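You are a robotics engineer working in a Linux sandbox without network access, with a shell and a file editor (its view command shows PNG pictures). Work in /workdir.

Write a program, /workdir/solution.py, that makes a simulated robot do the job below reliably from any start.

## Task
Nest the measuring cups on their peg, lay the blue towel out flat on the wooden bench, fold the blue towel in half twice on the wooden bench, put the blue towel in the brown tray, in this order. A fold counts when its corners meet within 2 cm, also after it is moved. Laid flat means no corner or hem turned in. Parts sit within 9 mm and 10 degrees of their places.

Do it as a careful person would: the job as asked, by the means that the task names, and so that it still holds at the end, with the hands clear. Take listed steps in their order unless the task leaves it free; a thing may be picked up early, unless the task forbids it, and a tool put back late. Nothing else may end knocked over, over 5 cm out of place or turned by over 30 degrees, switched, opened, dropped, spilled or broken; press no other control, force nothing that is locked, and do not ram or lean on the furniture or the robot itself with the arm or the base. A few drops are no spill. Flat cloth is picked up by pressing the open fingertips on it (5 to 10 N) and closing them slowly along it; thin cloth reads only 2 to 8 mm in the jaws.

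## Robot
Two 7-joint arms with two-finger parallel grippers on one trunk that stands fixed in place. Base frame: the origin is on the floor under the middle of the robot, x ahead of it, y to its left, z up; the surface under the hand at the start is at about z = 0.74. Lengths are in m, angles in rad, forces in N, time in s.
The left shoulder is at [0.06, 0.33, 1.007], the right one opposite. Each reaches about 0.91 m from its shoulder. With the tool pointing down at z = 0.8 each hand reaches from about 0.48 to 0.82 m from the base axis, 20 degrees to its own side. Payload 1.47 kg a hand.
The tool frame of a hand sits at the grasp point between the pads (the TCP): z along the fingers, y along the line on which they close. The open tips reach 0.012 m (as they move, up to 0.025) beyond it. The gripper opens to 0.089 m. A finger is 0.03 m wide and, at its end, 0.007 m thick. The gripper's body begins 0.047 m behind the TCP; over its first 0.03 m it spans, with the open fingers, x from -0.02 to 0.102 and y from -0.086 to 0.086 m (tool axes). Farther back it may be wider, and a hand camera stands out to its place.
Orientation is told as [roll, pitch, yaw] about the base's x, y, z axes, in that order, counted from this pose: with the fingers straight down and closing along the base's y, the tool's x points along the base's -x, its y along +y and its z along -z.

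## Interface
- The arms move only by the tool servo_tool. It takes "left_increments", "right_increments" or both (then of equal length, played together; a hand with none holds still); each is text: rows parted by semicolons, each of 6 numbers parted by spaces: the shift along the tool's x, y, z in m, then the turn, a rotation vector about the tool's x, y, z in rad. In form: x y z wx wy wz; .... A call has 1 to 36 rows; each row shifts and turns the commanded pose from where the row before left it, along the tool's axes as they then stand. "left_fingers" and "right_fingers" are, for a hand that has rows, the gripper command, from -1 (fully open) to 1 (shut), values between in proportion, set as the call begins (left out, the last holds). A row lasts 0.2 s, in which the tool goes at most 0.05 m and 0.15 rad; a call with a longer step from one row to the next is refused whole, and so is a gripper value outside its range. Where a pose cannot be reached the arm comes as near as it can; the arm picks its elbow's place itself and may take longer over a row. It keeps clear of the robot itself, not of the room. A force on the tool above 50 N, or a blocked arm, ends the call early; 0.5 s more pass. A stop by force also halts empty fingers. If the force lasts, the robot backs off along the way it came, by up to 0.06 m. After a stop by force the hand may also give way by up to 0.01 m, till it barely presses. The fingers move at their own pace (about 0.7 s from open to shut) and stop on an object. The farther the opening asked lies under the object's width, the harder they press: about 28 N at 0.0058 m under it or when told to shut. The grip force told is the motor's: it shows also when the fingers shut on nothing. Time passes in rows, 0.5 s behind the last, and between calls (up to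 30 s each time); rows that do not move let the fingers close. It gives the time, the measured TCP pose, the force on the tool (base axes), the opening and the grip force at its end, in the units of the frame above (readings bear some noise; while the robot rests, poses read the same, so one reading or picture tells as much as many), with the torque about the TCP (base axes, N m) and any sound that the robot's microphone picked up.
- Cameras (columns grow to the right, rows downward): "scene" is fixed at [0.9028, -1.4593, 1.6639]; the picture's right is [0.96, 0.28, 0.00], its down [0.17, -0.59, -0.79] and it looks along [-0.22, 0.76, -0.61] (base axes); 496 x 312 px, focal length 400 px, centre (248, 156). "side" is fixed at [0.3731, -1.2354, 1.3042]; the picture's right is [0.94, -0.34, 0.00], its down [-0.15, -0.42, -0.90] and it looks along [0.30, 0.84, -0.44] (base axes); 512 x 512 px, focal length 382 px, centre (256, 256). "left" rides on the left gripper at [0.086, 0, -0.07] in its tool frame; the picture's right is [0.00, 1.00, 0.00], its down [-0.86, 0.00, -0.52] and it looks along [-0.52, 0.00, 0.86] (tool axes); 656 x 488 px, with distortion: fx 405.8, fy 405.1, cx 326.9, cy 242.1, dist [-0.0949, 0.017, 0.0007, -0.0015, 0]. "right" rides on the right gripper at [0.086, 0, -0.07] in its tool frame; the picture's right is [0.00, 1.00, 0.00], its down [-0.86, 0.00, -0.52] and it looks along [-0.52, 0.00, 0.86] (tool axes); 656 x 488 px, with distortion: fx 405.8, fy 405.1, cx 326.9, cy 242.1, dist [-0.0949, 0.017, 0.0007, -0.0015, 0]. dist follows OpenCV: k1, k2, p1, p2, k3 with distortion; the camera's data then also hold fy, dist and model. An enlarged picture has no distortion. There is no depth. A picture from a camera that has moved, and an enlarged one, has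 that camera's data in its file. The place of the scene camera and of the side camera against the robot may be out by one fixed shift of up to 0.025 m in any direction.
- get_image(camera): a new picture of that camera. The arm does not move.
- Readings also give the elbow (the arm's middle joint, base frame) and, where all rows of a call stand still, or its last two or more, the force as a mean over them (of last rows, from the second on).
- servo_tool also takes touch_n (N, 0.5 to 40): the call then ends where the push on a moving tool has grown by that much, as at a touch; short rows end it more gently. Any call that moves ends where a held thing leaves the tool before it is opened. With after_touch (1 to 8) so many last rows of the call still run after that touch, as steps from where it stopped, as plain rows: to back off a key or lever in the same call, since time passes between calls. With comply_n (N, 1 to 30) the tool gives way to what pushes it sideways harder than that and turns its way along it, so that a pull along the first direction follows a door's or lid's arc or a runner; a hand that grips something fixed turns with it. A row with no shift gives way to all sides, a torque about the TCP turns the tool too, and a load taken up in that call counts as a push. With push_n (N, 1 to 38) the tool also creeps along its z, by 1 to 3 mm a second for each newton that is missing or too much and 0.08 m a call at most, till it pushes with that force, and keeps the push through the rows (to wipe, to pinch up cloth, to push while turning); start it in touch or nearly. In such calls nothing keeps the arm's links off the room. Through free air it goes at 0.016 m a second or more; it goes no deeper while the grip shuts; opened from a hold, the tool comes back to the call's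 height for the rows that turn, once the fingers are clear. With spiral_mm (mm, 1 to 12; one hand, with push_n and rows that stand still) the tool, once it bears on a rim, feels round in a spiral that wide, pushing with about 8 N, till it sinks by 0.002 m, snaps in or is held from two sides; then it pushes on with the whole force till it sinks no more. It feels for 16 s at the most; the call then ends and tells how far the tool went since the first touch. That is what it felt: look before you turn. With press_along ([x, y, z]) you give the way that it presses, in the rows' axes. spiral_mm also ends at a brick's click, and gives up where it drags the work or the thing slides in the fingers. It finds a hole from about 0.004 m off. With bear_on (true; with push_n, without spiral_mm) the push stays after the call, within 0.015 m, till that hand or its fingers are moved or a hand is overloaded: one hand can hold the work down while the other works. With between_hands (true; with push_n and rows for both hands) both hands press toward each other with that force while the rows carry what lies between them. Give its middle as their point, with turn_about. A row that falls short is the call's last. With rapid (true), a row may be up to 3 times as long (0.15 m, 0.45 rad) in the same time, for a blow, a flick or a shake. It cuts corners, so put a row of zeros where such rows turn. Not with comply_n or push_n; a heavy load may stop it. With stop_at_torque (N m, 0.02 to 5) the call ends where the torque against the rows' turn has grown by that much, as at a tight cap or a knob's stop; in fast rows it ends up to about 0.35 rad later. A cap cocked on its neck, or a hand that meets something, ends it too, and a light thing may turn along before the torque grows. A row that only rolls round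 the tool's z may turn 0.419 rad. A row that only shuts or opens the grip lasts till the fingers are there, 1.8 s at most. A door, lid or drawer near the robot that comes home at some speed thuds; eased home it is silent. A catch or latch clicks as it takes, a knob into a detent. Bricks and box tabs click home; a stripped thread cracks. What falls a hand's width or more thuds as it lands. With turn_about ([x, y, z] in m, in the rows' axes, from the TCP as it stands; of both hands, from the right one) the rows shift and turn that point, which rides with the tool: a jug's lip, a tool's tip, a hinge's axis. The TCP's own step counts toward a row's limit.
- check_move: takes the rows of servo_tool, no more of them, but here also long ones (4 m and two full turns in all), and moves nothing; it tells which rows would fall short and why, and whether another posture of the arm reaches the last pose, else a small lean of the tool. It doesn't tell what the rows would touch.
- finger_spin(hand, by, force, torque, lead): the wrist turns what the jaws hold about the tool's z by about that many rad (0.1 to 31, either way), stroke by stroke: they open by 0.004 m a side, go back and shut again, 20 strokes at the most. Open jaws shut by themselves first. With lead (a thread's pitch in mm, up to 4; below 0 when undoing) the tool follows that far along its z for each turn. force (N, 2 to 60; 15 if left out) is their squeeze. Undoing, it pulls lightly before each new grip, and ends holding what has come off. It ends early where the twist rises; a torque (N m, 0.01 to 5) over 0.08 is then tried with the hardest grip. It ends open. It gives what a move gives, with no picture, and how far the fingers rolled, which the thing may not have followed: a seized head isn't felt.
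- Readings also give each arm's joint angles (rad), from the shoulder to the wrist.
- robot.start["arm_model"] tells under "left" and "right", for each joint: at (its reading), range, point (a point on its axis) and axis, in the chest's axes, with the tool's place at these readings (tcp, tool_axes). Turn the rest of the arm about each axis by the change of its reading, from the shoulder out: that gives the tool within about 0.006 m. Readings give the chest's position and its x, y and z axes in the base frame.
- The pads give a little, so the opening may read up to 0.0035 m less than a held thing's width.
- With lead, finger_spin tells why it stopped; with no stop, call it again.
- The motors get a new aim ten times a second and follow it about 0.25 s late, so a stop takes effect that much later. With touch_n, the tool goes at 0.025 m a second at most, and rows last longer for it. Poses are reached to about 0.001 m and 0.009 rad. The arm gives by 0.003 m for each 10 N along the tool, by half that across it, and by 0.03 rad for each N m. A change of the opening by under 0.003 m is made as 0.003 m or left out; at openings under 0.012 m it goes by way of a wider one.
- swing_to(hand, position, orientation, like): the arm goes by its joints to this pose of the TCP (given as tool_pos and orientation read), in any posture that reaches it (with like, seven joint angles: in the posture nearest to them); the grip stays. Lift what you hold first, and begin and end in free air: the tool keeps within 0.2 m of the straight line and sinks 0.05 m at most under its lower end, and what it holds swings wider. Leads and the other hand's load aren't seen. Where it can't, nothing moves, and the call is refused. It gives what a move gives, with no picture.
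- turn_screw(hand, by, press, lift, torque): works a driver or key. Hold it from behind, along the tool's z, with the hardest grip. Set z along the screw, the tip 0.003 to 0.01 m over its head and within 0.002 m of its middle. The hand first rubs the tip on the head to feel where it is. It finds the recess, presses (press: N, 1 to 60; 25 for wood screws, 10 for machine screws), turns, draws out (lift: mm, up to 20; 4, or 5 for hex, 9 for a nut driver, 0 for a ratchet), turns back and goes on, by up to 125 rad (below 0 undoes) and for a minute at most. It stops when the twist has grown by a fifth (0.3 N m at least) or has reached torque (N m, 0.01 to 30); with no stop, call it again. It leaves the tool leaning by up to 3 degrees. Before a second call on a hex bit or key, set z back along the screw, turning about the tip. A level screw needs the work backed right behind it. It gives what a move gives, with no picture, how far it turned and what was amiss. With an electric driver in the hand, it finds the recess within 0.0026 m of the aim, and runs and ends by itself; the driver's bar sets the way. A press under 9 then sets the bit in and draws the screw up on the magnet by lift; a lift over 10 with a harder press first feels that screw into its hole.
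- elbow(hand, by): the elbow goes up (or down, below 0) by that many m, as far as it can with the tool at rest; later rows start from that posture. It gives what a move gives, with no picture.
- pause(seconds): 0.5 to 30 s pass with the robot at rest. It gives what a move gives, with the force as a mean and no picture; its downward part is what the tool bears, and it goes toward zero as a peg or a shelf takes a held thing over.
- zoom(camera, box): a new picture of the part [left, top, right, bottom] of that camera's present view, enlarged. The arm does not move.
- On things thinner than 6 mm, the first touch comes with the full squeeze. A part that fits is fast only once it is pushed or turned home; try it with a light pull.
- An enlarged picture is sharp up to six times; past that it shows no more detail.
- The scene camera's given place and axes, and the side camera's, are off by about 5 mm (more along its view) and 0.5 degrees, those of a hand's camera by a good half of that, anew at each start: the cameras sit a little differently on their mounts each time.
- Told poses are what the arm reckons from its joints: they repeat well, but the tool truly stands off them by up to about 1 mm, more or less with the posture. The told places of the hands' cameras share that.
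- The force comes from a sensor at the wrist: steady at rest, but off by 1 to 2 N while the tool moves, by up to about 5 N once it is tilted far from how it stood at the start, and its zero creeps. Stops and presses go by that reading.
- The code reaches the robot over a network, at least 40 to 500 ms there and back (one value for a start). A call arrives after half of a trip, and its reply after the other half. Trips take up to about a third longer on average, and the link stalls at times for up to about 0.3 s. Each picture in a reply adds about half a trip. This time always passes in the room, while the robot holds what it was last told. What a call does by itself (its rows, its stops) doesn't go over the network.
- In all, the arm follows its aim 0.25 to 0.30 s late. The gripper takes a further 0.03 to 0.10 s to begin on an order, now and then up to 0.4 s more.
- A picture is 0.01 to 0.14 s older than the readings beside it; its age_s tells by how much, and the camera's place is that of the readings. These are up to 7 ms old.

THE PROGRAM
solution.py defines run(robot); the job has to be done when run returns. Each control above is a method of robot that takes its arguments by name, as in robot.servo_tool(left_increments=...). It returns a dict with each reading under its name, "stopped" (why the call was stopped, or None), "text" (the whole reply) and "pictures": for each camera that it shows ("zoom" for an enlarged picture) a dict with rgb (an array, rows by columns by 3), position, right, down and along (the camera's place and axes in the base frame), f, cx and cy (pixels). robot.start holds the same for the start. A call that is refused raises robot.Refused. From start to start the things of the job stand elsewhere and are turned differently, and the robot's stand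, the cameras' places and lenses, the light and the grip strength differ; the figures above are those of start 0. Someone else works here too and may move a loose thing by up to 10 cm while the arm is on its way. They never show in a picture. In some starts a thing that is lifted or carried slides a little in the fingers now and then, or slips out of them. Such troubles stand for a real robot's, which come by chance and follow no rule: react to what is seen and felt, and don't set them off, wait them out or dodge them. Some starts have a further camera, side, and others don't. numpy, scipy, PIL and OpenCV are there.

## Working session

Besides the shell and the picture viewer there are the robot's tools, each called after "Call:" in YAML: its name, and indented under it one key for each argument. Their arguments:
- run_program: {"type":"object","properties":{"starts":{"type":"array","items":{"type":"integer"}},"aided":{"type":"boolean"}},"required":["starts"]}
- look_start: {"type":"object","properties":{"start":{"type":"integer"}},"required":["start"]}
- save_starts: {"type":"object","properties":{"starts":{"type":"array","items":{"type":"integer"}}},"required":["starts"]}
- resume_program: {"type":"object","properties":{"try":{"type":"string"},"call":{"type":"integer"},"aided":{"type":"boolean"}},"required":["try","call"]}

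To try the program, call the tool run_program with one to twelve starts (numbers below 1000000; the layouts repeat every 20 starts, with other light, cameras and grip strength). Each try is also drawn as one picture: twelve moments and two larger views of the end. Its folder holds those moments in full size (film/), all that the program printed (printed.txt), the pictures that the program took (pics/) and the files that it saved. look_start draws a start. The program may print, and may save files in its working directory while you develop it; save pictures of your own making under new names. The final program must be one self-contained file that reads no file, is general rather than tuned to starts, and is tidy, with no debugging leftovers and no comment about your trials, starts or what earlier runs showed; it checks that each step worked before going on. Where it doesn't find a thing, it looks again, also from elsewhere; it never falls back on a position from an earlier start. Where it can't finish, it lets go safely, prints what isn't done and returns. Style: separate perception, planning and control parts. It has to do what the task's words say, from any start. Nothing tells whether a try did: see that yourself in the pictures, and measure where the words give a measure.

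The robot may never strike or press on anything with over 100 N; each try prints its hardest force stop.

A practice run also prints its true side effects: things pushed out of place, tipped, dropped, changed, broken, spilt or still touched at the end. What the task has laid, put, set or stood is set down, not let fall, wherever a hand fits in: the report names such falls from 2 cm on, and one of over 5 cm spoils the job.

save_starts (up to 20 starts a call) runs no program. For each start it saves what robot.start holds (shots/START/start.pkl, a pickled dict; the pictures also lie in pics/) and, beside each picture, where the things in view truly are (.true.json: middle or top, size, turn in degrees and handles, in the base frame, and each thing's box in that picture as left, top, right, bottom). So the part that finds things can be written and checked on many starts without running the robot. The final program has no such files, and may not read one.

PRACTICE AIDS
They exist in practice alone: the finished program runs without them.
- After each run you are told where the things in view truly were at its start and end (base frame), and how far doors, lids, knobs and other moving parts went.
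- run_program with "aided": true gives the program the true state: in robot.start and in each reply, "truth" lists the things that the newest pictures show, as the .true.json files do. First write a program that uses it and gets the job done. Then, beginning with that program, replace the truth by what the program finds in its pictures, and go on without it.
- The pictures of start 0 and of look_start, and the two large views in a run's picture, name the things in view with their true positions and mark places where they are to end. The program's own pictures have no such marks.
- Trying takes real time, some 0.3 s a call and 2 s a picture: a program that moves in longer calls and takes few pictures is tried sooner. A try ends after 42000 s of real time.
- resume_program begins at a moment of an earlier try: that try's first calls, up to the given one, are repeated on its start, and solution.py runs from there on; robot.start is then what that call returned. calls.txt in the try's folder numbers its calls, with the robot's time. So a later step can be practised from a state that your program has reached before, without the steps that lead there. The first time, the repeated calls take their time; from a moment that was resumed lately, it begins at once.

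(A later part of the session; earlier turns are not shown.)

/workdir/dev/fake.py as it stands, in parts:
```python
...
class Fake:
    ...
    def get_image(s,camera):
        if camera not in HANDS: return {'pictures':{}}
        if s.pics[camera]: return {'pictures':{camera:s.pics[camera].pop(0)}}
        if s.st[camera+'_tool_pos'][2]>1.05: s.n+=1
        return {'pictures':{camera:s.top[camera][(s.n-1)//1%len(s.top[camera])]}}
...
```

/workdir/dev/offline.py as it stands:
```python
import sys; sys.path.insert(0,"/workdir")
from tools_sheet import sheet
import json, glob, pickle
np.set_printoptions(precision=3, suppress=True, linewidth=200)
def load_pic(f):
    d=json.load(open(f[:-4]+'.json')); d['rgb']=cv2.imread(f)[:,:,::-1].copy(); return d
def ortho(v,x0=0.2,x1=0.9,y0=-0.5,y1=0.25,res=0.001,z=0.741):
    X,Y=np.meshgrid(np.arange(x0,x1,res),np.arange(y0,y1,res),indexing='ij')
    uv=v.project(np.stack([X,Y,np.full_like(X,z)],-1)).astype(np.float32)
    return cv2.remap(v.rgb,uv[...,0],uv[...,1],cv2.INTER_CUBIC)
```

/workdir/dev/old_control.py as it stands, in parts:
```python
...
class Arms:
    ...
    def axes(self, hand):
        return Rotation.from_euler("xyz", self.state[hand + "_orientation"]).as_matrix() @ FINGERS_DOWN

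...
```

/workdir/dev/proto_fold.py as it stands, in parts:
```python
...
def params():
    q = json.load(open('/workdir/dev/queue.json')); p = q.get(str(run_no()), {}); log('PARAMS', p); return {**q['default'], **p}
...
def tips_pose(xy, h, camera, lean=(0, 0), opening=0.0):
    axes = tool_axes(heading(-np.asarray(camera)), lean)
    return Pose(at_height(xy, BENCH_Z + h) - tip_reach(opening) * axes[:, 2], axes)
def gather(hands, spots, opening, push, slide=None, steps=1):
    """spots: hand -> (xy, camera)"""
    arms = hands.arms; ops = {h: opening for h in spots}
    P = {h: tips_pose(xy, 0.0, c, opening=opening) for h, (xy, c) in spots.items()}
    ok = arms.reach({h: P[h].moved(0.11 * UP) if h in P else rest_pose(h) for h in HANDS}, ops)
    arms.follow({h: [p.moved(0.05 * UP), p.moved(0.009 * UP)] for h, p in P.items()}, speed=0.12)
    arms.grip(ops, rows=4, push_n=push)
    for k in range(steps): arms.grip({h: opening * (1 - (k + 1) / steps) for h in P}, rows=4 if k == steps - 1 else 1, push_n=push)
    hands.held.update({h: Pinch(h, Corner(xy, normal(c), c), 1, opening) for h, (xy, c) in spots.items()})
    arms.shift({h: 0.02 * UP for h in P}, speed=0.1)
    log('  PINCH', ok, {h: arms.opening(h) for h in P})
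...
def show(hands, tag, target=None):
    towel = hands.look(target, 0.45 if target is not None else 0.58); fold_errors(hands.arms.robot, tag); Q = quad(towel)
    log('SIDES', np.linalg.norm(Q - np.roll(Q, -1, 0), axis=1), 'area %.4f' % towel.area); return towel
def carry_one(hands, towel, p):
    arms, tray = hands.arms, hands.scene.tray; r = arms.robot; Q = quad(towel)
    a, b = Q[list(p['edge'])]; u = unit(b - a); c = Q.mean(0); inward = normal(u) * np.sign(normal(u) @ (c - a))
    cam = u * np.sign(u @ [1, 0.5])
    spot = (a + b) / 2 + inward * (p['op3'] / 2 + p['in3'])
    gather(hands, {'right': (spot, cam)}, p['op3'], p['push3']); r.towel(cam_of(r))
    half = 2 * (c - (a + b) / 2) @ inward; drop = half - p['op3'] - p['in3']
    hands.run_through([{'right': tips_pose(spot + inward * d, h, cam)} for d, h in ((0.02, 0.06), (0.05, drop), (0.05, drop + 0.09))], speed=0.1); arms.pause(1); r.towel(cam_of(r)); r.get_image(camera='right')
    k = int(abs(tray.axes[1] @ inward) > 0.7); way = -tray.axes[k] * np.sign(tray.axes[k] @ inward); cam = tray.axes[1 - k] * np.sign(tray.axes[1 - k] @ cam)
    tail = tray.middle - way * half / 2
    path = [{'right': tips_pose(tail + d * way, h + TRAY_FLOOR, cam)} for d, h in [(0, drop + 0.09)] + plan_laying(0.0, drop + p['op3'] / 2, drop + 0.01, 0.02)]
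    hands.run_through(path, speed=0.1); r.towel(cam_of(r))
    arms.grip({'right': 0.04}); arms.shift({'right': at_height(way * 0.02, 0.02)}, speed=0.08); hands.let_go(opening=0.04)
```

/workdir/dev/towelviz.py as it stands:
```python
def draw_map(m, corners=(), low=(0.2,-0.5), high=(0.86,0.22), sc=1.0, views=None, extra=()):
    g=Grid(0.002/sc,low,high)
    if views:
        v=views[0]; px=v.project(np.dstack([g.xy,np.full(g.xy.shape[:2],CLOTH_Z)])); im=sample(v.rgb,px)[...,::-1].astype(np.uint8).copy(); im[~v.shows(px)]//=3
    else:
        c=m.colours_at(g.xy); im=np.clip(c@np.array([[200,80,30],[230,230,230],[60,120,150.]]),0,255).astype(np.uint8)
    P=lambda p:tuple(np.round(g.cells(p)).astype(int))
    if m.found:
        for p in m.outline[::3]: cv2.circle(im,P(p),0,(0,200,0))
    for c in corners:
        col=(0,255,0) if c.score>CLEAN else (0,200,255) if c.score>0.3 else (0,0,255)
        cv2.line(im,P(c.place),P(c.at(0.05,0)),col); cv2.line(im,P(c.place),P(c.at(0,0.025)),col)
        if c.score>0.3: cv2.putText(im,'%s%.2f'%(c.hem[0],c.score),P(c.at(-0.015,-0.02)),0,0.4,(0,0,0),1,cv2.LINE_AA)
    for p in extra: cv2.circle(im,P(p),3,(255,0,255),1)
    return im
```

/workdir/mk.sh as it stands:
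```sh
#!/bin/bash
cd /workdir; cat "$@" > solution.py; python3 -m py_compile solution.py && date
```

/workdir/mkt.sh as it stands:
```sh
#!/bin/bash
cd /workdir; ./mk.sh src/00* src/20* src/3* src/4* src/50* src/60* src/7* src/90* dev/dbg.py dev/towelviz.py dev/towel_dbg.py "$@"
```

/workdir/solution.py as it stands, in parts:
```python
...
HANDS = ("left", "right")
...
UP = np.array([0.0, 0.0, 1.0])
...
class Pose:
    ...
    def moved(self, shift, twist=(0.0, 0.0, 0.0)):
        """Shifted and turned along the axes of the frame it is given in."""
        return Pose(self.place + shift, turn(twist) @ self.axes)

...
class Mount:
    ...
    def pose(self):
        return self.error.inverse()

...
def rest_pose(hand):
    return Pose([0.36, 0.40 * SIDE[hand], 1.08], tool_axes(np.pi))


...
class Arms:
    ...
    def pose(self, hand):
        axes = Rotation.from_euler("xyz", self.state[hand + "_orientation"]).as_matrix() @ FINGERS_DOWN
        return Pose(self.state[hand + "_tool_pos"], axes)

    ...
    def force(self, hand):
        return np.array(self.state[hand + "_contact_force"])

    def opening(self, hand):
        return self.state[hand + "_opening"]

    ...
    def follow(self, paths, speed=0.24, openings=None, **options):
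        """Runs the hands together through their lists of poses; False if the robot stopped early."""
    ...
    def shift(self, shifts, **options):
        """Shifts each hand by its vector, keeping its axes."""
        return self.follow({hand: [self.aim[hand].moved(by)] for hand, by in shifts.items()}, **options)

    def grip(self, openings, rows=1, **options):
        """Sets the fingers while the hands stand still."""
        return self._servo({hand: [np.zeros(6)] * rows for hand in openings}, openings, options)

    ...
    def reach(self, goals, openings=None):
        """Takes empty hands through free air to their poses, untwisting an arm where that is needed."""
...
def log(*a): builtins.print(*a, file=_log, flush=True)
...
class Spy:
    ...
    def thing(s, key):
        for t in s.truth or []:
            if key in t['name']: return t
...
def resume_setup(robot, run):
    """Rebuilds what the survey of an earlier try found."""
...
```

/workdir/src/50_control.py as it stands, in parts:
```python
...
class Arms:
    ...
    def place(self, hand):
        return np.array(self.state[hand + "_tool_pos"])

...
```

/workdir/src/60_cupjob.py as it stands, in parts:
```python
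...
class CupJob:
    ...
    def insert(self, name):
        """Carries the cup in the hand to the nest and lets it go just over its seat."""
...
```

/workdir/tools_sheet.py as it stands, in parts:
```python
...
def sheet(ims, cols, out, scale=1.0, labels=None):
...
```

View /workdir/tmp/a.png

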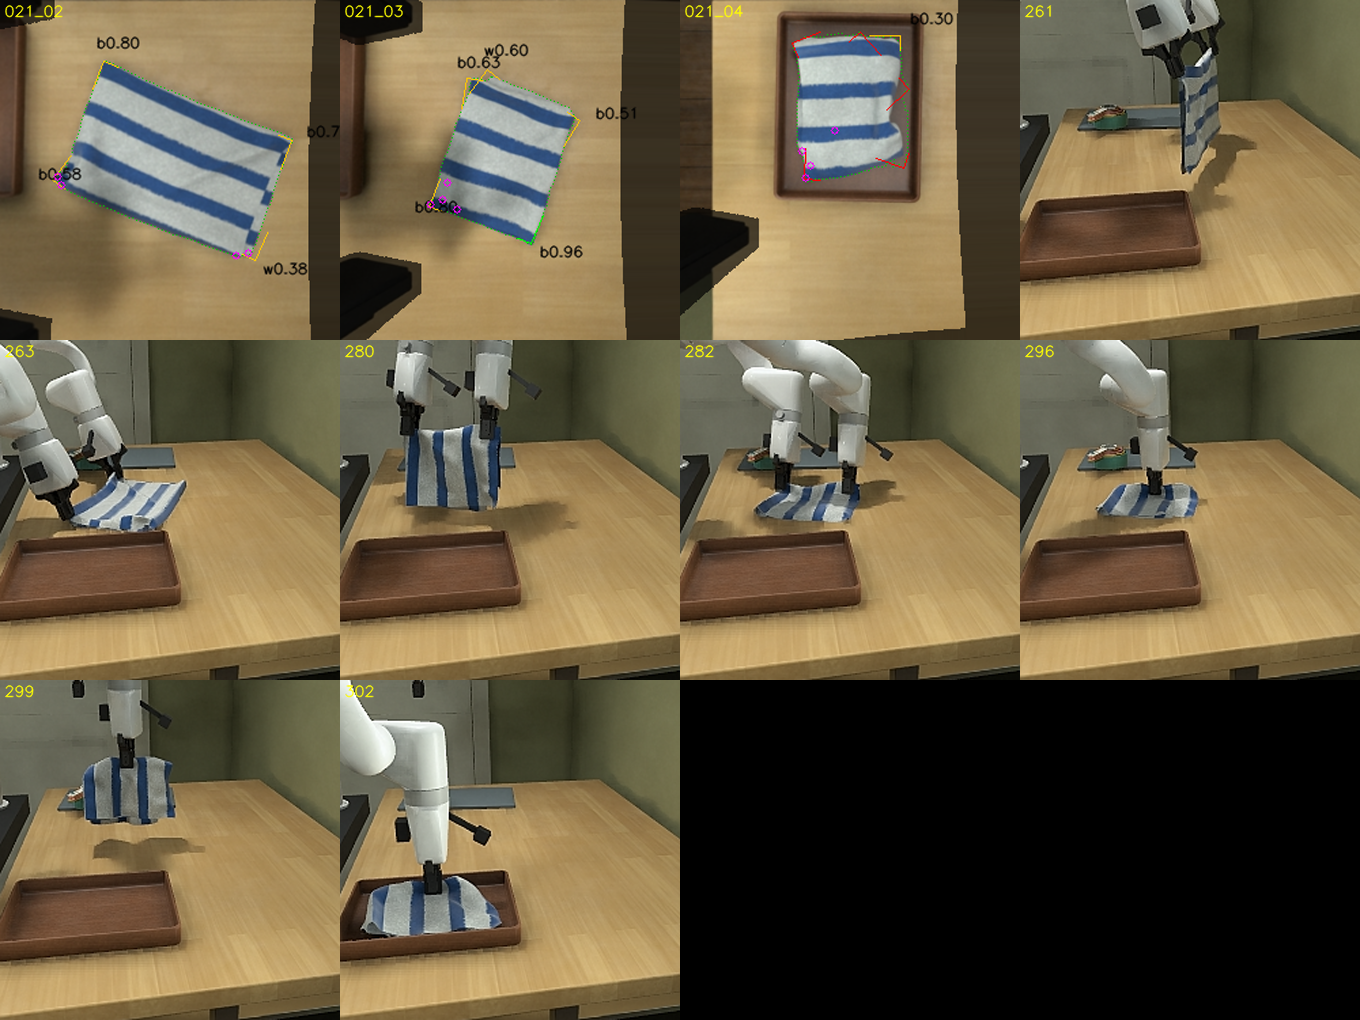

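```bash
cd /workdir && grep -E "^#" runs/021_start5/log.txt | grep servo | sed -E 's/ q\[[^]]*\]//g; s/(left|right)_fin?=/f=/g; s/w=[0-9]+ //' | cut -c1-200 | sed -n '3,10p;18,25p;33,38p'; python3 dev/zoommap.py 3 0.2 450 021s5:2 021s5:3:0.48:-0.1 021s5:4:0.4:-0.43 >/dev/null
```

```text
#5 t=409.4 servo[5]  l [0.518 0.067 0.769] [-0.  -0.   1.6] F[0.  0.2 0. ] op0.0699/0 | r [ 0.526 -0.228  0.768] [ 0.    0.   -1.54] F[-0.1  0.3  0.3] op0.0696/0  
#6 t=410.9 servo[4] push_n=8 f=-0.58 f=-0.58 l [0.518 0.067 0.76 ] [-0.  -0.   1.6] F[-1.4  1.4  7.3] op0.0708/2 | r [ 0.527 -0.227  0.76 ] [ 0.    0.   -1.54] F[-1.8 -0.4  7.5] op0.0705/2  
#7 t=414.3 servo[4] push_n=8 f=1.0 f=1.0 l [0.519 0.066 0.767] [-0.01 -0.    1.6 ] F[-1.5 -0.7  7.9] op0.0145/21 | r [ 0.528 -0.227  0.767] [ 0.01  0.   -1.54] F[-0.7  1.3  7.1] op0.0023/23  
#8 t=415.2 servo[1]  l [0.518 0.067 0.781] [-0.  -0.   1.6] F[-0.3  0.  -0.2] op0.0145/21 | r [ 0.526 -0.227  0.782] [ 0.    0.   -1.54] F[-0.1  0.2  0.2] op0.0023/23  
#9 t=417.2 servo[7]  l [0.517 0.068 0.941] [-0.  -0.   1.6] F[-0.1  0.2 -0.6] op0.0145/22 | r [ 0.527 -0.227  0.942] [ 0.    0.   -1.54] F[-0.3  0.5  0.2] op0.0023/23  
#10 t=419.3 servo[7]  l [0.646 0.008 1.016] [-0.35  0.    1.18] F[-0.2 -0.1 -0.8] op0.0145/21 | r [ 0.531 -0.264  1.015] [ 0.35  0.   -1.97] F[-0.3  0.7  0.2] op0.0023/23  
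#13 t=425.4 servo[19]  l [0.446 0.092 0.779] [-0.35  0.    1.17] F[ 0.3 -0.4 -0.6] op0.0145/22 | r [ 0.333 -0.179  0.78 ] [ 0.35  0.   -1.97] F[-0.3  0.5  0.5] op0.0023/22  
#15 t=426.8 servo[1] f=0.1 f=0.1 l [0.447 0.092 0.779] [-0.35  0.    1.17] F[ 0.1 -0.2 -0.5] op0.0403/0 | r [ 0.334 -0.179  0.78 ] [ 0.35  0.   -1.97] F[-0.1  0.4  0.6] op0.0397/0  
#25 t=446.2 servo[4] push_n=10 f=1.0 f=1.0 l [ 0.406 -0.044  0.767] [0.   0.01 2.8 ] F[ 1.8 -1.1  9.9] op0.0113/22 | r [ 0.575 -0.102  0.767] [-0.    0.01  2.8 ] F[-2.2 -1.2  9.7] op0.0041/23  
#26 t=447.1 servo[1]  l [ 0.403 -0.041  0.78 ] [-0.    0.    2.79] F[-0.3  0.1 -0.3] op0.0107/21 | r [ 0.573 -0.102  0.781] [-0.   0.   2.8] F[-0.3  0.9  0.2] op0.0041/23  
#27 t=448.6 servo[5]  l [ 0.404 -0.042  0.881] [-0.   -0.    2.79] F[-0.3  0.4 -0.5] op0.0107/21 | r [ 0.574 -0.102  0.882] [-0.    0.01  2.8 ] F[-0.3  0.8  0.1] op0.0041/23  
#28 t=451.2 servo[6]  l [ 0.356 -0.132  0.956] [0.35 0.   2.75] F[ 0.   0.3 -0.2] op0.0107/22 | r [ 0.522 -0.201  0.957] [ 0.35 -0.    2.74] F[-0.2  0.8  0.3] op0.0041/23  
#31 t=457.5 servo[16]  l [0.415 0.011 0.78 ] [0.35 0.   2.74] F[ 0.3 -0.1 -0.1] op0.0107/21 | r [ 0.581 -0.059  0.779] [0.35 0.   2.74] F[-0.4  0.9  0.9] op0.0041/23  
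#33 t=458.8 servo[1] f=0.1 f=0.1 l [0.416 0.01  0.78 ] [0.35 0.   2.74] F[ 0.2  0.3 -0.5] op0.0400/0 | r [ 0.581 -0.059  0.779] [0.35 0.   2.74] F[-0.4  0.8  0.5] op0.0400/0  
#34 t=460.2 servo[4]  l [0.434 0.054 0.79 ] [0.35 0.   2.74] F[ 0.   0.  -0.2] op0.0400/0 | r [ 0.599 -0.015  0.789] [0.35 0.   2.74] F[-0.5  0.6  0.3] op0.0400/0  
#35 t=461.1 servo[1] f=0.1 f=0.1 l [0.434 0.054 0.79 ] [0.35 0.   2.74] F[0.3 0.1 0.1] op0.0400/0 | r [ 0.599 -0.015  0.789] [0.35 0.   2.74] F[-0.6  0.7  0.5] op0.0400/0  
#46 t=481.6 servo[11]  r [ 0.483 -0.094  0.964] [-0.    0.    2.83] F[-0.6  0.8  0.3] op0.0067/15  
#50 t=491.2 servo[36]  r [ 0.399 -0.385  0.793] [0.   0.   3.09] F[-0.3  0.9  0.7] op0.0067/15  
#52 t=492.5 servo[1] f=0.1 r [ 0.399 -0.385  0.793] [0.   0.   3.09] F[-0.5  0.7  0.5] op0.0397/0  
#53 t=493.5 servo[2]  r [ 0.4   -0.364  0.813] [0.   0.   3.09] F[-0.2  0.7  0.6] op0.0397/0  
#54 t=494.3 servo[1] f=0.1 r [ 0.4   -0.364  0.813] [0.   0.   3.09] F[-0.7  0.9  0.4] op0.0397/0  
#55 t=495.2 servo[2]  r [ 0.4   -0.364  0.9  ] [0.   0.   3.09] F[-0.6  0.4  0.5] op0.0397/0  
```

View /workdir/tmp/a.png

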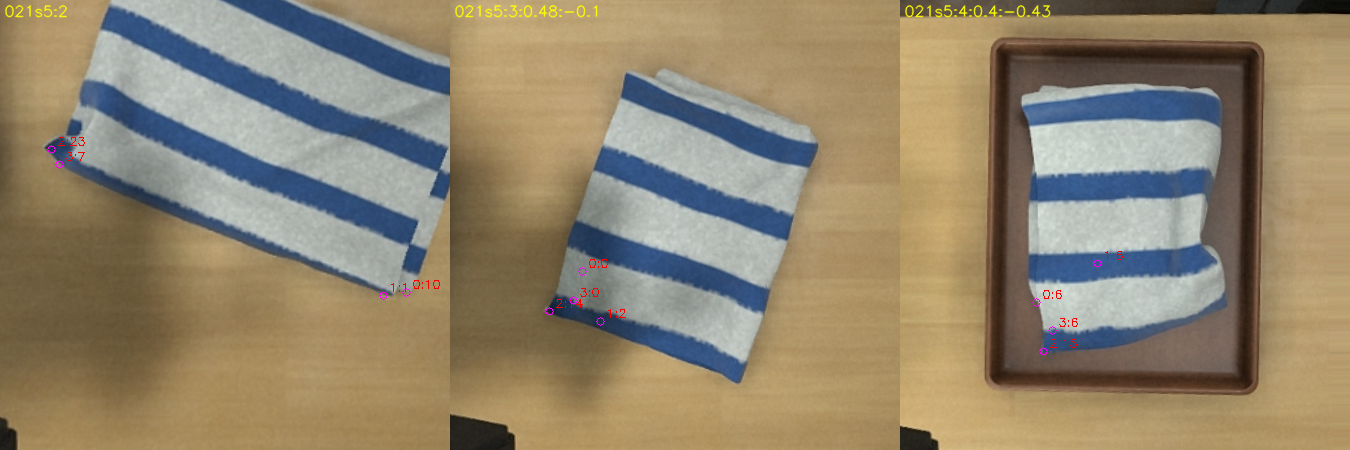

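```bash
cd /workdir && stat -c '%y %n' runs/021_start5/log.txt runs/021_start5/solution.py; sed -n '226,230p' runs/019_start5/calls.txt; cat > dev/run_e4.py <<'E'
def K4(r):
    r.get_image(camera='scene'); return np.array(r.thing('towel')['own_corners'])
def run(robot):
    r, arms, eyes, hands = resume_setup(robot, '016'); p = params()
    K = K4(r); log('K', K.tolist())
    hem = K[:, :2].mean(0); u = np.array([1.0, 0]); M = lambda h: np.round(arms.pose(h).axes.T @ arms.state[h + '_moment'], 3)
    spots = {'right': hem - [0.022, 0], 'left': hem - [0.205, 0]}
    for trial in p['trials']:
        op, push = trial['op'], trial['push']; hs = trial.get('hands', HANDS)
        P = {h: tips_pose(spots[h], 0.0, u, (0.25 * (h == 'left'), 0), opening=op).moved(0.004 * (h == 'left') * UP) for h in hs}; ops = {h: op for h in hs}
        arms.reach({h: P[h].moved(0.06 * UP) if h in P else rest_pose(h) for h in HANDS}, ops)
        K0 = K4(r); M0 = {h: M(h) for h in hs}
        arms.follow({h: [q.moved(0.011 * UP)] for h, q in P.items()}, speed=0.12)
        arms.grip(ops, rows=4, push_n=push); log('  M', {h: M(h) - M0[h] for h in hs})
        for w in trial.get('via', []) + [0.0]:
            arms.grip({h: w for h in hs}, rows=4 if w == 0 else 1, push_n=push)
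            log('  TRIAL', trial, w, {h: arms.opening(h) for h in hs}, 'dy', np.round((K4(r) - K0)[:, 1] * 1000), 'M', [M(h) - M0[h] for h in hs])
        arms.grip(ops, rows=4, push_n=trial.get('back', push))
        log('  BACK', {h: arms.opening(h) for h in hs}, 'dy', np.round((K4(r) - K0)[:, 1] * 1000))
        arms.shift({h: 0.05 * UP for h in hs}, speed=0.1)
    for push, d in p.get('drags', []):
        q = tips_pose(hem + [-0.03, -0.1], 0.0, u); arms.reach({'right': q.moved(0.06 * UP), 'left': rest_pose('left')}, {'right': 0.0}); K0 = K4(r)
        arms.follow({'right': [q.moved(0.008 * UP)]}, speed=0.1); arms.grip({'right': 0.0}, rows=4, push_n=push)
        arms.shift({'right': np.array([0, d, 0])}, speed=0.03, push_n=push)
        log('  DRAG', push, d, arms.force('right'), np.round((K4(r) - K0)[:, :2] * 1000).tolist()); arms.shift({'right': 0.05 * UP})
    show(hands, 'end')
E
python3 - <<'E'
import json; q=json.load(open('/workdir/dev/queue.json'))
q['22']={'trials':[{'op':0.075,'push':20,'via':[0.055,0.035]},{'op':0.075,'push':5,'via':[0.055,0.035]},{'op':0.075,'push':10}],'drags':[[5,-0.025],[15,-0.025]]}
json.dump(q,open('/workdir/dev/queue.json','w'))
E
./mkt.sh dev/proto_fold.py dev/run_e4.py
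```

```text
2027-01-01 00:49:48.037274178 +0000 runs/021_start5/log.txt
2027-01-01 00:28:04.182253463 +0000 runs/021_start5/solution.py
226 433.8 s servo_tool
227 439.4 s servo_tool
228 439.7 s get_image
229 440.1 s get_image
230 440.9 s servo_tool
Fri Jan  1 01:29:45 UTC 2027
```

Call:
resume_program:
  try: "019_start5"
  call: 227
  aided: true

```text
start 5: the program ran to its end; ended at 529 s after 56 calls; force stops 0; side effects: none; picture: runs/022_start5/film.png
truly, at the start (base frame, m): teal measuring cup middle [0.367, 0.225, 0.784], turned -28.0 degrees; yellow measuring cup middle [0.42, 0.469, 0.772], turned 180.0 degrees; pink measuring cup middle [0.514, 0.297, 0.772], turned 175.0 degrees; orange measuring cup middle [0.704, 0.246, 0.757], turned 71.0 degrees; white measuring cup middle [0.582, 0.455, 0.772], turned 111.0 degrees; blue towel middle [0.445, -0.039, 0.761], its own corners [[0.532, -0.132, 0.741], [0.459, 0.016, 0.741], [0.516, 0.082, 0.755], [0.341, -0.14, 0.741]], 29% lying open; wooden bench top [0.615, -0.06, 0.74], turned -90.0 degrees; linen tray top [0.395, -0.432, 0.746], turned -91.0 degrees; cup board middle [0.468, 0.34, 0.746], turned -95.0 degrees
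truly, at the end (base frame, m): teal measuring cup middle [0.366, 0.227, 0.784], turned -29.0 degrees; yellow measuring cup middle [0.364, 0.223, 0.777], turned -30.0 degrees; pink measuring cup middle [0.363, 0.219, 0.782], turned -29.0 degrees; orange measuring cup middle [0.36, 0.218, 0.787], turned -27.0 degrees; white measuring cup middle [0.359, 0.216, 0.792], turned -28.0 degrees; blue towel middle [0.539, -0.092, 0.744], its own corners [[0.631, 0.07, 0.75], [0.644, 0.053, 0.742], [0.65, -0.24, 0.755], [0.651, -0.238, 0.741]], 47% lying open; wooden bench top [0.615, -0.06, 0.74], turned -90.0 degrees; linen tray top [0.395, -0.432, 0.746], turned -91.0 degrees; cup board middle [0.468, 0.34, 0.746], turned -95.0 degrees
```

```bash
cd /workdir; grep -vE "^#" runs/022_start5/log.txt | sed 's/array//g' | cut -c1-230; tail -3 runs/022_start5/printed.txt
```

```text
PARAMS {'trials': [{'op': 0.075, 'push': 20, 'via': [0.055, 0.035]}, {'op': 0.075, 'push': 5, 'via': [0.055, 0.035]}, {'op': 0.075, 'push': 10}], 'drags': [[5, -0.025], [15, -0.025]]}
K [[0.627, 0.086, 0.748], [0.634, 0.083, 0.747], [0.625, -0.249, 0.757], [0.633, -0.242, 0.742]]
  M {'left': ([ 0.046, -0.07 ,  0.063]), 'right': ([-0.18 ,  0.06 , -0.004])}
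  TRIAL {'op': 0.075, 'push': 20, 'via': [0.055, 0.035]} 0.055 {'left': 0.0864, 'right': 0.0751} dy [-19. -37.  34.  28.] M [([ 0.289, -0.148,  0.002]), ([-0.02 ,  0.021,  0.048])]
  TRIAL {'op': 0.075, 'push': 20, 'via': [0.055, 0.035]} 0.035 {'left': 0.0916, 'right': 0.0916} dy [-13. -29.  33.  26.] M [([ 0.405, -0.178,  0.033]), ([-0.28 ,  0.061,  0.033])]
  TRIAL {'op': 0.075, 'push': 20, 'via': [0.055, 0.035]} 0.0 {'left': 0.0916, 'right': 0.0916} dy [-13. -29.  33.  26.] M [([ 0.323, -0.188,  0.032]), ([-0.36 ,  0.041,  0.041])]
  BACK {'left': 0.0916, 'right': 0.0916} dy [-13. -29.  33.  26.]
  M {'left': ([-0.032,  0.08 ,  0.002]), 'right': ([0.  , 0.02, 0.  ])}
  TRIAL {'op': 0.075, 'push': 5, 'via': [0.055, 0.035]} 0.055 {'left': 0.0551, 'right': 0.0539} dy [-7. -9. 13. 13.] M [([ 0.07 , -0.03 ,  0.008]), ([ 0.   ,  0.11 , -0.001])]
  TRIAL {'op': 0.075, 'push': 5, 'via': [0.055, 0.035]} 0.035 {'left': 0.0348, 'right': 0.0345} dy [-17. -19.  23.  23.] M [([0.038, 0.03 , 0.011]), ([-0.059,  0.08 , -0.022])]
  TRIAL {'op': 0.075, 'push': 5, 'via': [0.055, 0.035]} 0.0 {'left': 0.0064, 'right': 0.0064} dy [-24. -36.  28.  28.] M [([-0.041, -0.04 ,  0.   ]), ([-0.029,  0.06 , -0.   ])]
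  BACK {'left': 0.0757, 'right': 0.0751} dy [-12. -19.  24.  25.]
  M {'left': ([ 0.083, -0.09 ,  0.001]), 'right': ([ 0.121,  0.11 , -0.02 ])}
  TRIAL {'op': 0.075, 'push': 10} 0.0 {'left': 0.0072, 'right': 0.0128} dy [-29. -20.  37.  36.] M [([-0.041, -0.04 ,  0.   ]), ([-0.009,  0.08 , -0.042])]
  BACK {'left': 0.0768, 'right': 0.0768} dy [ 1. 14.  5.  3.]
  DRAG 5 -0.025 [-0.5  2.   3.8] [[0.0, 0.0], [0.0, 0.0], [1.0, -24.0], [1.0, -23.0]]
  DRAG 15 -0.025 [-0.8  4.8 15.2] [[0.0, 1.0], [0.0, 1.0], [7.0, -17.0], [4.0, -19.0]]
LOOK 1 call 55 t=529 held {} area 0.072 open 0.47 [('0.97', 'blue true#3 err [ 4. -3.] z0.741'), ('0.80', 'blue true#2 err [-223.   -3.] z0.755'), ('0.79', 'blue true#0 err [-213.  -12.] z0.750')] [[0.631, 0.07, 0.75], [0.644, 0.0
   TOWEL open 0.47 top 0.771 [[0.631, 0.07, 0.75], [0.644, 0.053, 0.742], [0.65, -0.24, 0.755], [0.651, -0.238, 0.741]] {}
ERR end pairs [-13.  17.   8.] [  1.   2. -14.] max4 311 top 0.771
SIDES [0.23  0.307 0.23  0.319] area 0.0717
```

```bash
cd /workdir && python3 - <<'E'
s=open('dev/run_e4.py').read()
s=s.replace("            log('  TRIAL'","            r.get_image(camera='right')\n            log('  TRIAL'")
s=s.replace("        arms.grip(ops, rows=4, push_n=trial.get('back', push))","        if trial.get('hang'):\n            arms.shift({h: 0.18 * UP for h in hs}, speed=0.1); log('  HANG', {h: arms.opening(h) for h in hs}, np.round((K4(r)[:, 2] - arms.place('right')[2] + 0.0275) * 1000)); r.get_image(camera='right'); return\n        arms.grip(ops, rows=4, push_n=trial.get('back', push))")
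s=s.replace("trial, w,","w,").replace("(0.25 * (h == 'left'), 0), opening=op).moved(0.004 * (h == 'left') * UP)","(0.15 * (h == 'left'), 0), opening=op).moved(0.002 * (h == 'left') * UP)")
open('dev/run_e4.py','w').write(s)
import json; q=json.load(open('/workdir/dev/queue.json'))
q['23']={'trials':[{'op':0.075,'push':6,'via':[0.06,0.045,0.03,0.015],'hang':1}]}
json.dump(q,open('/workdir/dev/queue.json','w'))
E
./mkt.sh dev/proto_fold.py dev/run_e4.py
```

```text
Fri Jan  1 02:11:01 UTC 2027
```

Call:
resume_program:
  try: "019_start5"
  call: 227
  aided: true

```text
start 5: the program ran to its end; ended at 468 s after 25 calls; force stops 0; side effects: blue towel is still touched; picture: runs/023_start5/film.png
truly, at the start (base frame, m): teal measuring cup middle [0.367, 0.225, 0.784], turned -28.0 degrees; yellow measuring cup middle [0.42, 0.469, 0.772], turned 180.0 degrees; pink measuring cup middle [0.514, 0.297, 0.772], turned 175.0 degrees; orange measuring cup middle [0.704, 0.246, 0.757], turned 71.0 degrees; white measuring cup middle [0.582, 0.455, 0.772], turned 111.0 degrees; blue towel middle [0.445, -0.039, 0.761], its own corners [[0.532, -0.132, 0.741], [0.459, 0.016, 0.741], [0.516, 0.082, 0.755], [0.341, -0.14, 0.741]], 29% lying open; wooden bench top [0.615, -0.06, 0.74], turned -90.0 degrees; linen tray top [0.395, -0.432, 0.746], turned -91.0 degrees; cup board middle [0.468, 0.34, 0.746], turned -95.0 degrees
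truly, at the end (base frame, m): teal measuring cup middle [0.366, 0.227, 0.784], turned -29.0 degrees; yellow measuring cup middle [0.364, 0.223, 0.777], turned -30.0 degrees; pink measuring cup middle [0.363, 0.219, 0.782], turned -29.0 degrees; orange measuring cup middle [0.36, 0.218, 0.787], turned -27.0 degrees; white measuring cup middle [0.359, 0.216, 0.792], turned -28.0 degrees; blue towel middle [0.526, -0.082, 0.859], its own corners [[0.608, -0.067, 0.756], [0.627, -0.075, 0.785], [0.634, -0.099, 0.787], [0.633, -0.085, 0.787]], 6% lying open; wooden bench top [0.615, -0.06, 0.74], turned -90.0 degrees; linen tray top [0.395, -0.432, 0.746], turned -91.0 degrees; brown tray middle [0.395, -0.432, 0.757], turned -91.0 degrees
```

```bash
cd /workdir; grep -vE "^#" runs/023_start5/log.txt | sed 's/array//g' | cut -c1-200; cat > dev/wsheet.py <<'E'
import sys,glob,os,cv2
sys.path.insert(0,'/workdir'); from tools_sheet import sheet
cam=sys.argv[1]; l,t,r,b=map(int,sys.argv[2].split(':')); ims=[];lab=[]
for d in sys.argv[5:]:
    for f in sorted(glob.glob('/workdir/runs/%s*/pics/*_%s.png'%(d,cam))):
        ims.append(cv2.imread(f)[t:b,l:r]); lab.append(d+' '+os.path.basename(f)[:3])
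sheet(ims,int(sys.argv[3]),'/workdir/tmp/a.png',float(sys.argv[4]),lab)
E
python3 dev/wsheet.py right 130:150:530:450 3 1.0 023
```

```text
PARAMS {'trials': [{'op': 0.075, 'push': 6, 'via': [0.06, 0.045, 0.03, 0.015], 'hang': 1}]}
K [[0.627, 0.086, 0.748], [0.634, 0.083, 0.747], [0.625, -0.249, 0.757], [0.633, -0.242, 0.742]]
  M {'left': ([-0.051, -0.07 ,  0.003]), 'right': ([0.03, 0.06, 0.02])}
  TRIAL 0.06 {'left': 0.0571, 'right': 0.058} dy [-7. -7.  9. 10.] M [([ 0.157, -0.099,  0.034]), ([-0.05 ,  0.08 ,  0.028])]
  TRIAL 0.045 {'left': 0.0452, 'right': 0.0447} dy [-14. -15.  16.  16.] M [([ 0.137, -0.1  ,  0.031]), ([-0.03 ,  0.09 , -0.003])]
  TRIAL 0.03 {'left': 0.0275, 'right': 0.0284} dy [-21. -22.  23.  23.] M [([ 0.085, -0.01 ,  0.035]), ([0.02 , 0.12 , 0.009])]
  TRIAL 0.015 {'left': 0.0139, 'right': 0.0151} dy [-22. -30.  30.  25.] M [([ 0.039, -0.06 ,  0.007]), ([-0.04 ,  0.061,  0.008])]
  TRIAL 0.0 {'left': 0.0043, 'right': 0.0049} dy [-18. -32.  35.  30.] M [([-0.009, -0.06 , -0.011]), ([-0.019,  0.081,  0.008])]
  HANG {'left': 0.0043, 'right': 0.0049} [-161. -131. -130. -131.]
```

View /workdir/tmp/a.png

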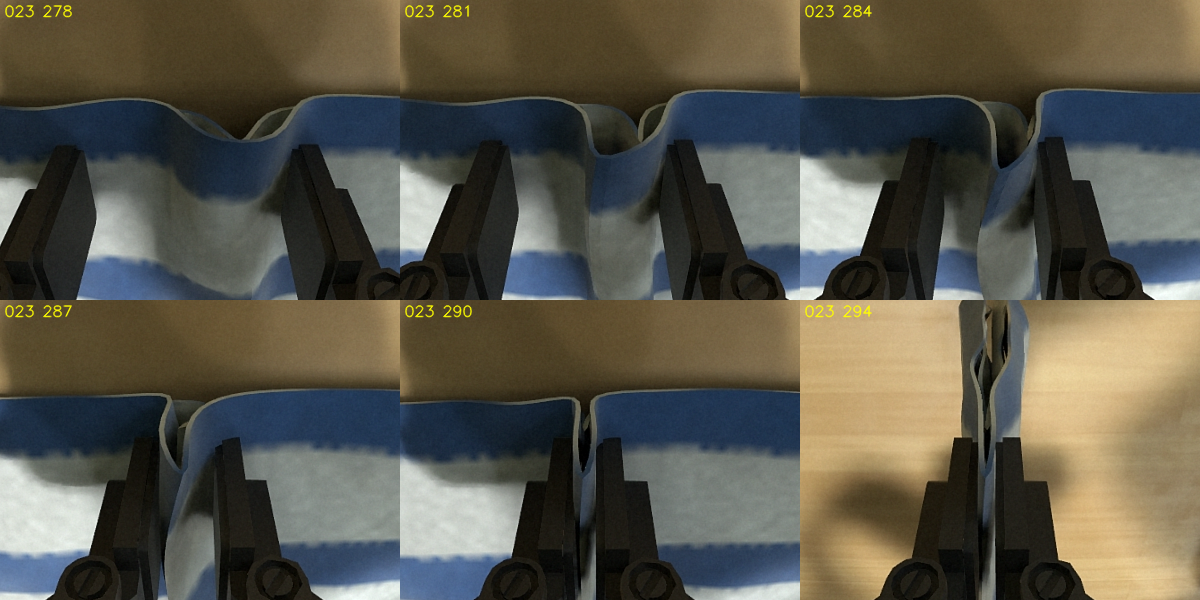

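```bash
cd /workdir && python3 - <<'E'
s=open('dev/run_e4.py').read()
s=s.replace("for w in trial.get('via', []) + [0.0]:","for w in trial['via']:")
s=s.replace("        arms.grip(ops, rows=4, push_n=trial.get('back', push))","        if trial.get('seed'):\n            arms.grip({h: trial['via'][-1] + 0.006 for h in hs}) if trial['via'][-1] < 0.01 else None\n            arms.shift({h: 0.04 * UP for h in hs}, speed=0.1); continue\n        arms.grip(ops, rows=4, push_n=trial.get('back', push))")
s=s.replace("0.011 * UP","0.009 * UP").replace("K0 = K4(r); M0","K0 = K; M0")
open('dev/run_e4.py','w').write(s)
import json; q=json.load(open('/workdir/dev/queue.json'))
q['24']={'trials':[{'op':0.038,'push':7,'via':[0.028,0.018],'seed':1},{'op':0.06,'push':7,'via':[0.04,0.02,0],'hang':1}]}
q['25']={'trials':[{'op':0.052,'push':7,'via':[0.04,0.028,0.015,0],'hang':1}]}
json.dump(q,open('/workdir/dev/queue.json','w'))
E
./mkt.sh dev/proto_fold.py dev/run_e4.py
```

```text
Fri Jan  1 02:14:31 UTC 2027
```

Call:
resume_program:
  try: "019_start5"
  call: 227
  aided: true

```text
start 5: the program ran to its end; ended at 468 s after 28 calls; force stops 0; side effects: blue towel is still touched; picture: runs/024_start5/film.png
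truly, at the start (base frame, m): teal measuring cup middle [0.367, 0.225, 0.784], turned -28.0 degrees; yellow measuring cup middle [0.42, 0.469, 0.772], turned 180.0 degrees; pink measuring cup middle [0.514, 0.297, 0.772], turned 175.0 degrees; orange measuring cup middle [0.704, 0.246, 0.757], turned 71.0 degrees; white measuring cup middle [0.582, 0.455, 0.772], turned 111.0 degrees; blue towel middle [0.445, -0.039, 0.761], its own corners [[0.532, -0.132, 0.741], [0.459, 0.016, 0.741], [0.516, 0.082, 0.755], [0.341, -0.14, 0.741]], 29% lying open; wooden bench top [0.615, -0.06, 0.74], turned -90.0 degrees; linen tray top [0.395, -0.432, 0.746], turned -91.0 degrees; cup board middle [0.468, 0.34, 0.746], turned -95.0 degrees
truly, at the end (base frame, m): teal measuring cup middle [0.366, 0.227, 0.784], turned -29.0 degrees; yellow measuring cup middle [0.364, 0.223, 0.777], turned -30.0 degrees; pink measuring cup middle [0.363, 0.219, 0.782], turned -29.0 degrees; orange measuring cup middle [0.36, 0.218, 0.787], turned -27.0 degrees; white measuring cup middle [0.359, 0.216, 0.792], turned -28.0 degrees; blue towel middle [0.527, -0.081, 0.858], its own corners [[0.625, -0.072, 0.77], [0.63, -0.074, 0.785], [0.633, -0.101, 0.785], [0.624, -0.085, 0.767]], 6% lying open; wooden bench top [0.615, -0.06, 0.74], turned -90.0 degrees; linen tray top [0.395, -0.432, 0.746], turned -91.0 degrees; brown tray middle [0.395, -0.432, 0.757], turned -91.0 degrees
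```

Call:
resume_program:
  try: "019_start5"
  call: 227
  aided: true

```text
start 5: the program ran to its end; ended at 461 s after 21 calls; force stops 0; side effects: blue towel is still touched; picture: runs/025_start5/film.png
truly, at the start (base frame, m): teal measuring cup middle [0.367, 0.225, 0.784], turned -28.0 degrees; yellow measuring cup middle [0.42, 0.469, 0.772], turned 180.0 degrees; pink measuring cup middle [0.514, 0.297, 0.772], turned 175.0 degrees; orange measuring cup middle [0.704, 0.246, 0.757], turned 71.0 degrees; white measuring cup middle [0.582, 0.455, 0.772], turned 111.0 degrees; blue towel middle [0.445, -0.039, 0.761], its own corners [[0.532, -0.132, 0.741], [0.459, 0.016, 0.741], [0.516, 0.082, 0.755], [0.341, -0.14, 0.741]], 29% lying open; wooden bench top [0.615, -0.06, 0.74], turned -90.0 degrees; linen tray top [0.395, -0.432, 0.746], turned -91.0 degrees; cup board middle [0.468, 0.34, 0.746], turned -95.0 degrees
truly, at the end (base frame, m): teal measuring cup middle [0.366, 0.227, 0.784], turned -29.0 degrees; yellow measuring cup middle [0.364, 0.223, 0.777], turned -30.0 degrees; pink measuring cup middle [0.363, 0.219, 0.782], turned -29.0 degrees; orange measuring cup middle [0.36, 0.218, 0.787], turned -27.0 degrees; white measuring cup middle [0.359, 0.216, 0.792], turned -28.0 degrees; blue towel middle [0.529, -0.08, 0.848], its own corners [[0.633, -0.062, 0.773], [0.636, -0.066, 0.779], [0.635, -0.089, 0.771], [0.633, -0.074, 0.77]], 6% lying open; wooden bench top [0.615, -0.06, 0.74], turned -90.0 degrees; linen tray top [0.395, -0.432, 0.746], turned -91.0 degrees; brown tray middle [0.395, -0.432, 0.757], turned -91.0 degrees
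```

```bash
cd /workdir; grep -hE "TRIAL|HANG|PARAMS" runs/02[45]_start5/log.txt | sed 's/ M \[.*//' | cut -c1-200; python3 dev/wsheet.py right 180:190:480:400 4 1.0 024 025
```

```text
PARAMS {'trials': [{'op': 0.038, 'push': 7, 'via': [0.028, 0.018], 'seed': 1}, {'op': 0.06, 'push': 7, 'via': [0.04, 0.02, 0], 'hang': 1}]}
  TRIAL 0.028 {'left': 0.0267, 'right': 0.0267} dy [-4. -5.  5.  6.]
  TRIAL 0.018 {'left': 0.0171, 'right': 0.0177} dy [-7. -9. 10.  6.]
  TRIAL 0.04 {'left': 0.0383, 'right': 0.0409} dy [-11. -15.  20.  14.]
  TRIAL 0.02 {'left': 0.0177, 'right': 0.0197} dy [-20. -25.  32.  24.]
  TRIAL 0 {'left': 0.0043, 'right': 0.0041} dy [-21. -29.  38.  24.]
  HANG {'left': 0.0043, 'right': 0.0041} [-145. -130. -130. -148.]
PARAMS {'trials': [{'op': 0.052, 'push': 7, 'via': [0.04, 0.028, 0.015, 0], 'hang': 1}]}
  TRIAL 0.04 {'left': 0.0403, 'right': 0.0391} dy [-5. -5.  8.  8.]
  TRIAL 0.028 {'left': 0.0275, 'right': 0.0284} dy [-10. -10.  14.  11.]
  TRIAL 0.015 {'left': 0.0136, 'right': 0.0145} dy [-16. -17.  17.  13.]
  TRIAL 0 {'left': 0.0043, 'right': 0.0081} dy [-18. -19.  20.  15.]
  HANG {'left': 0.0043, 'right': 0.0055} [-147. -139. -146. -148.]
```

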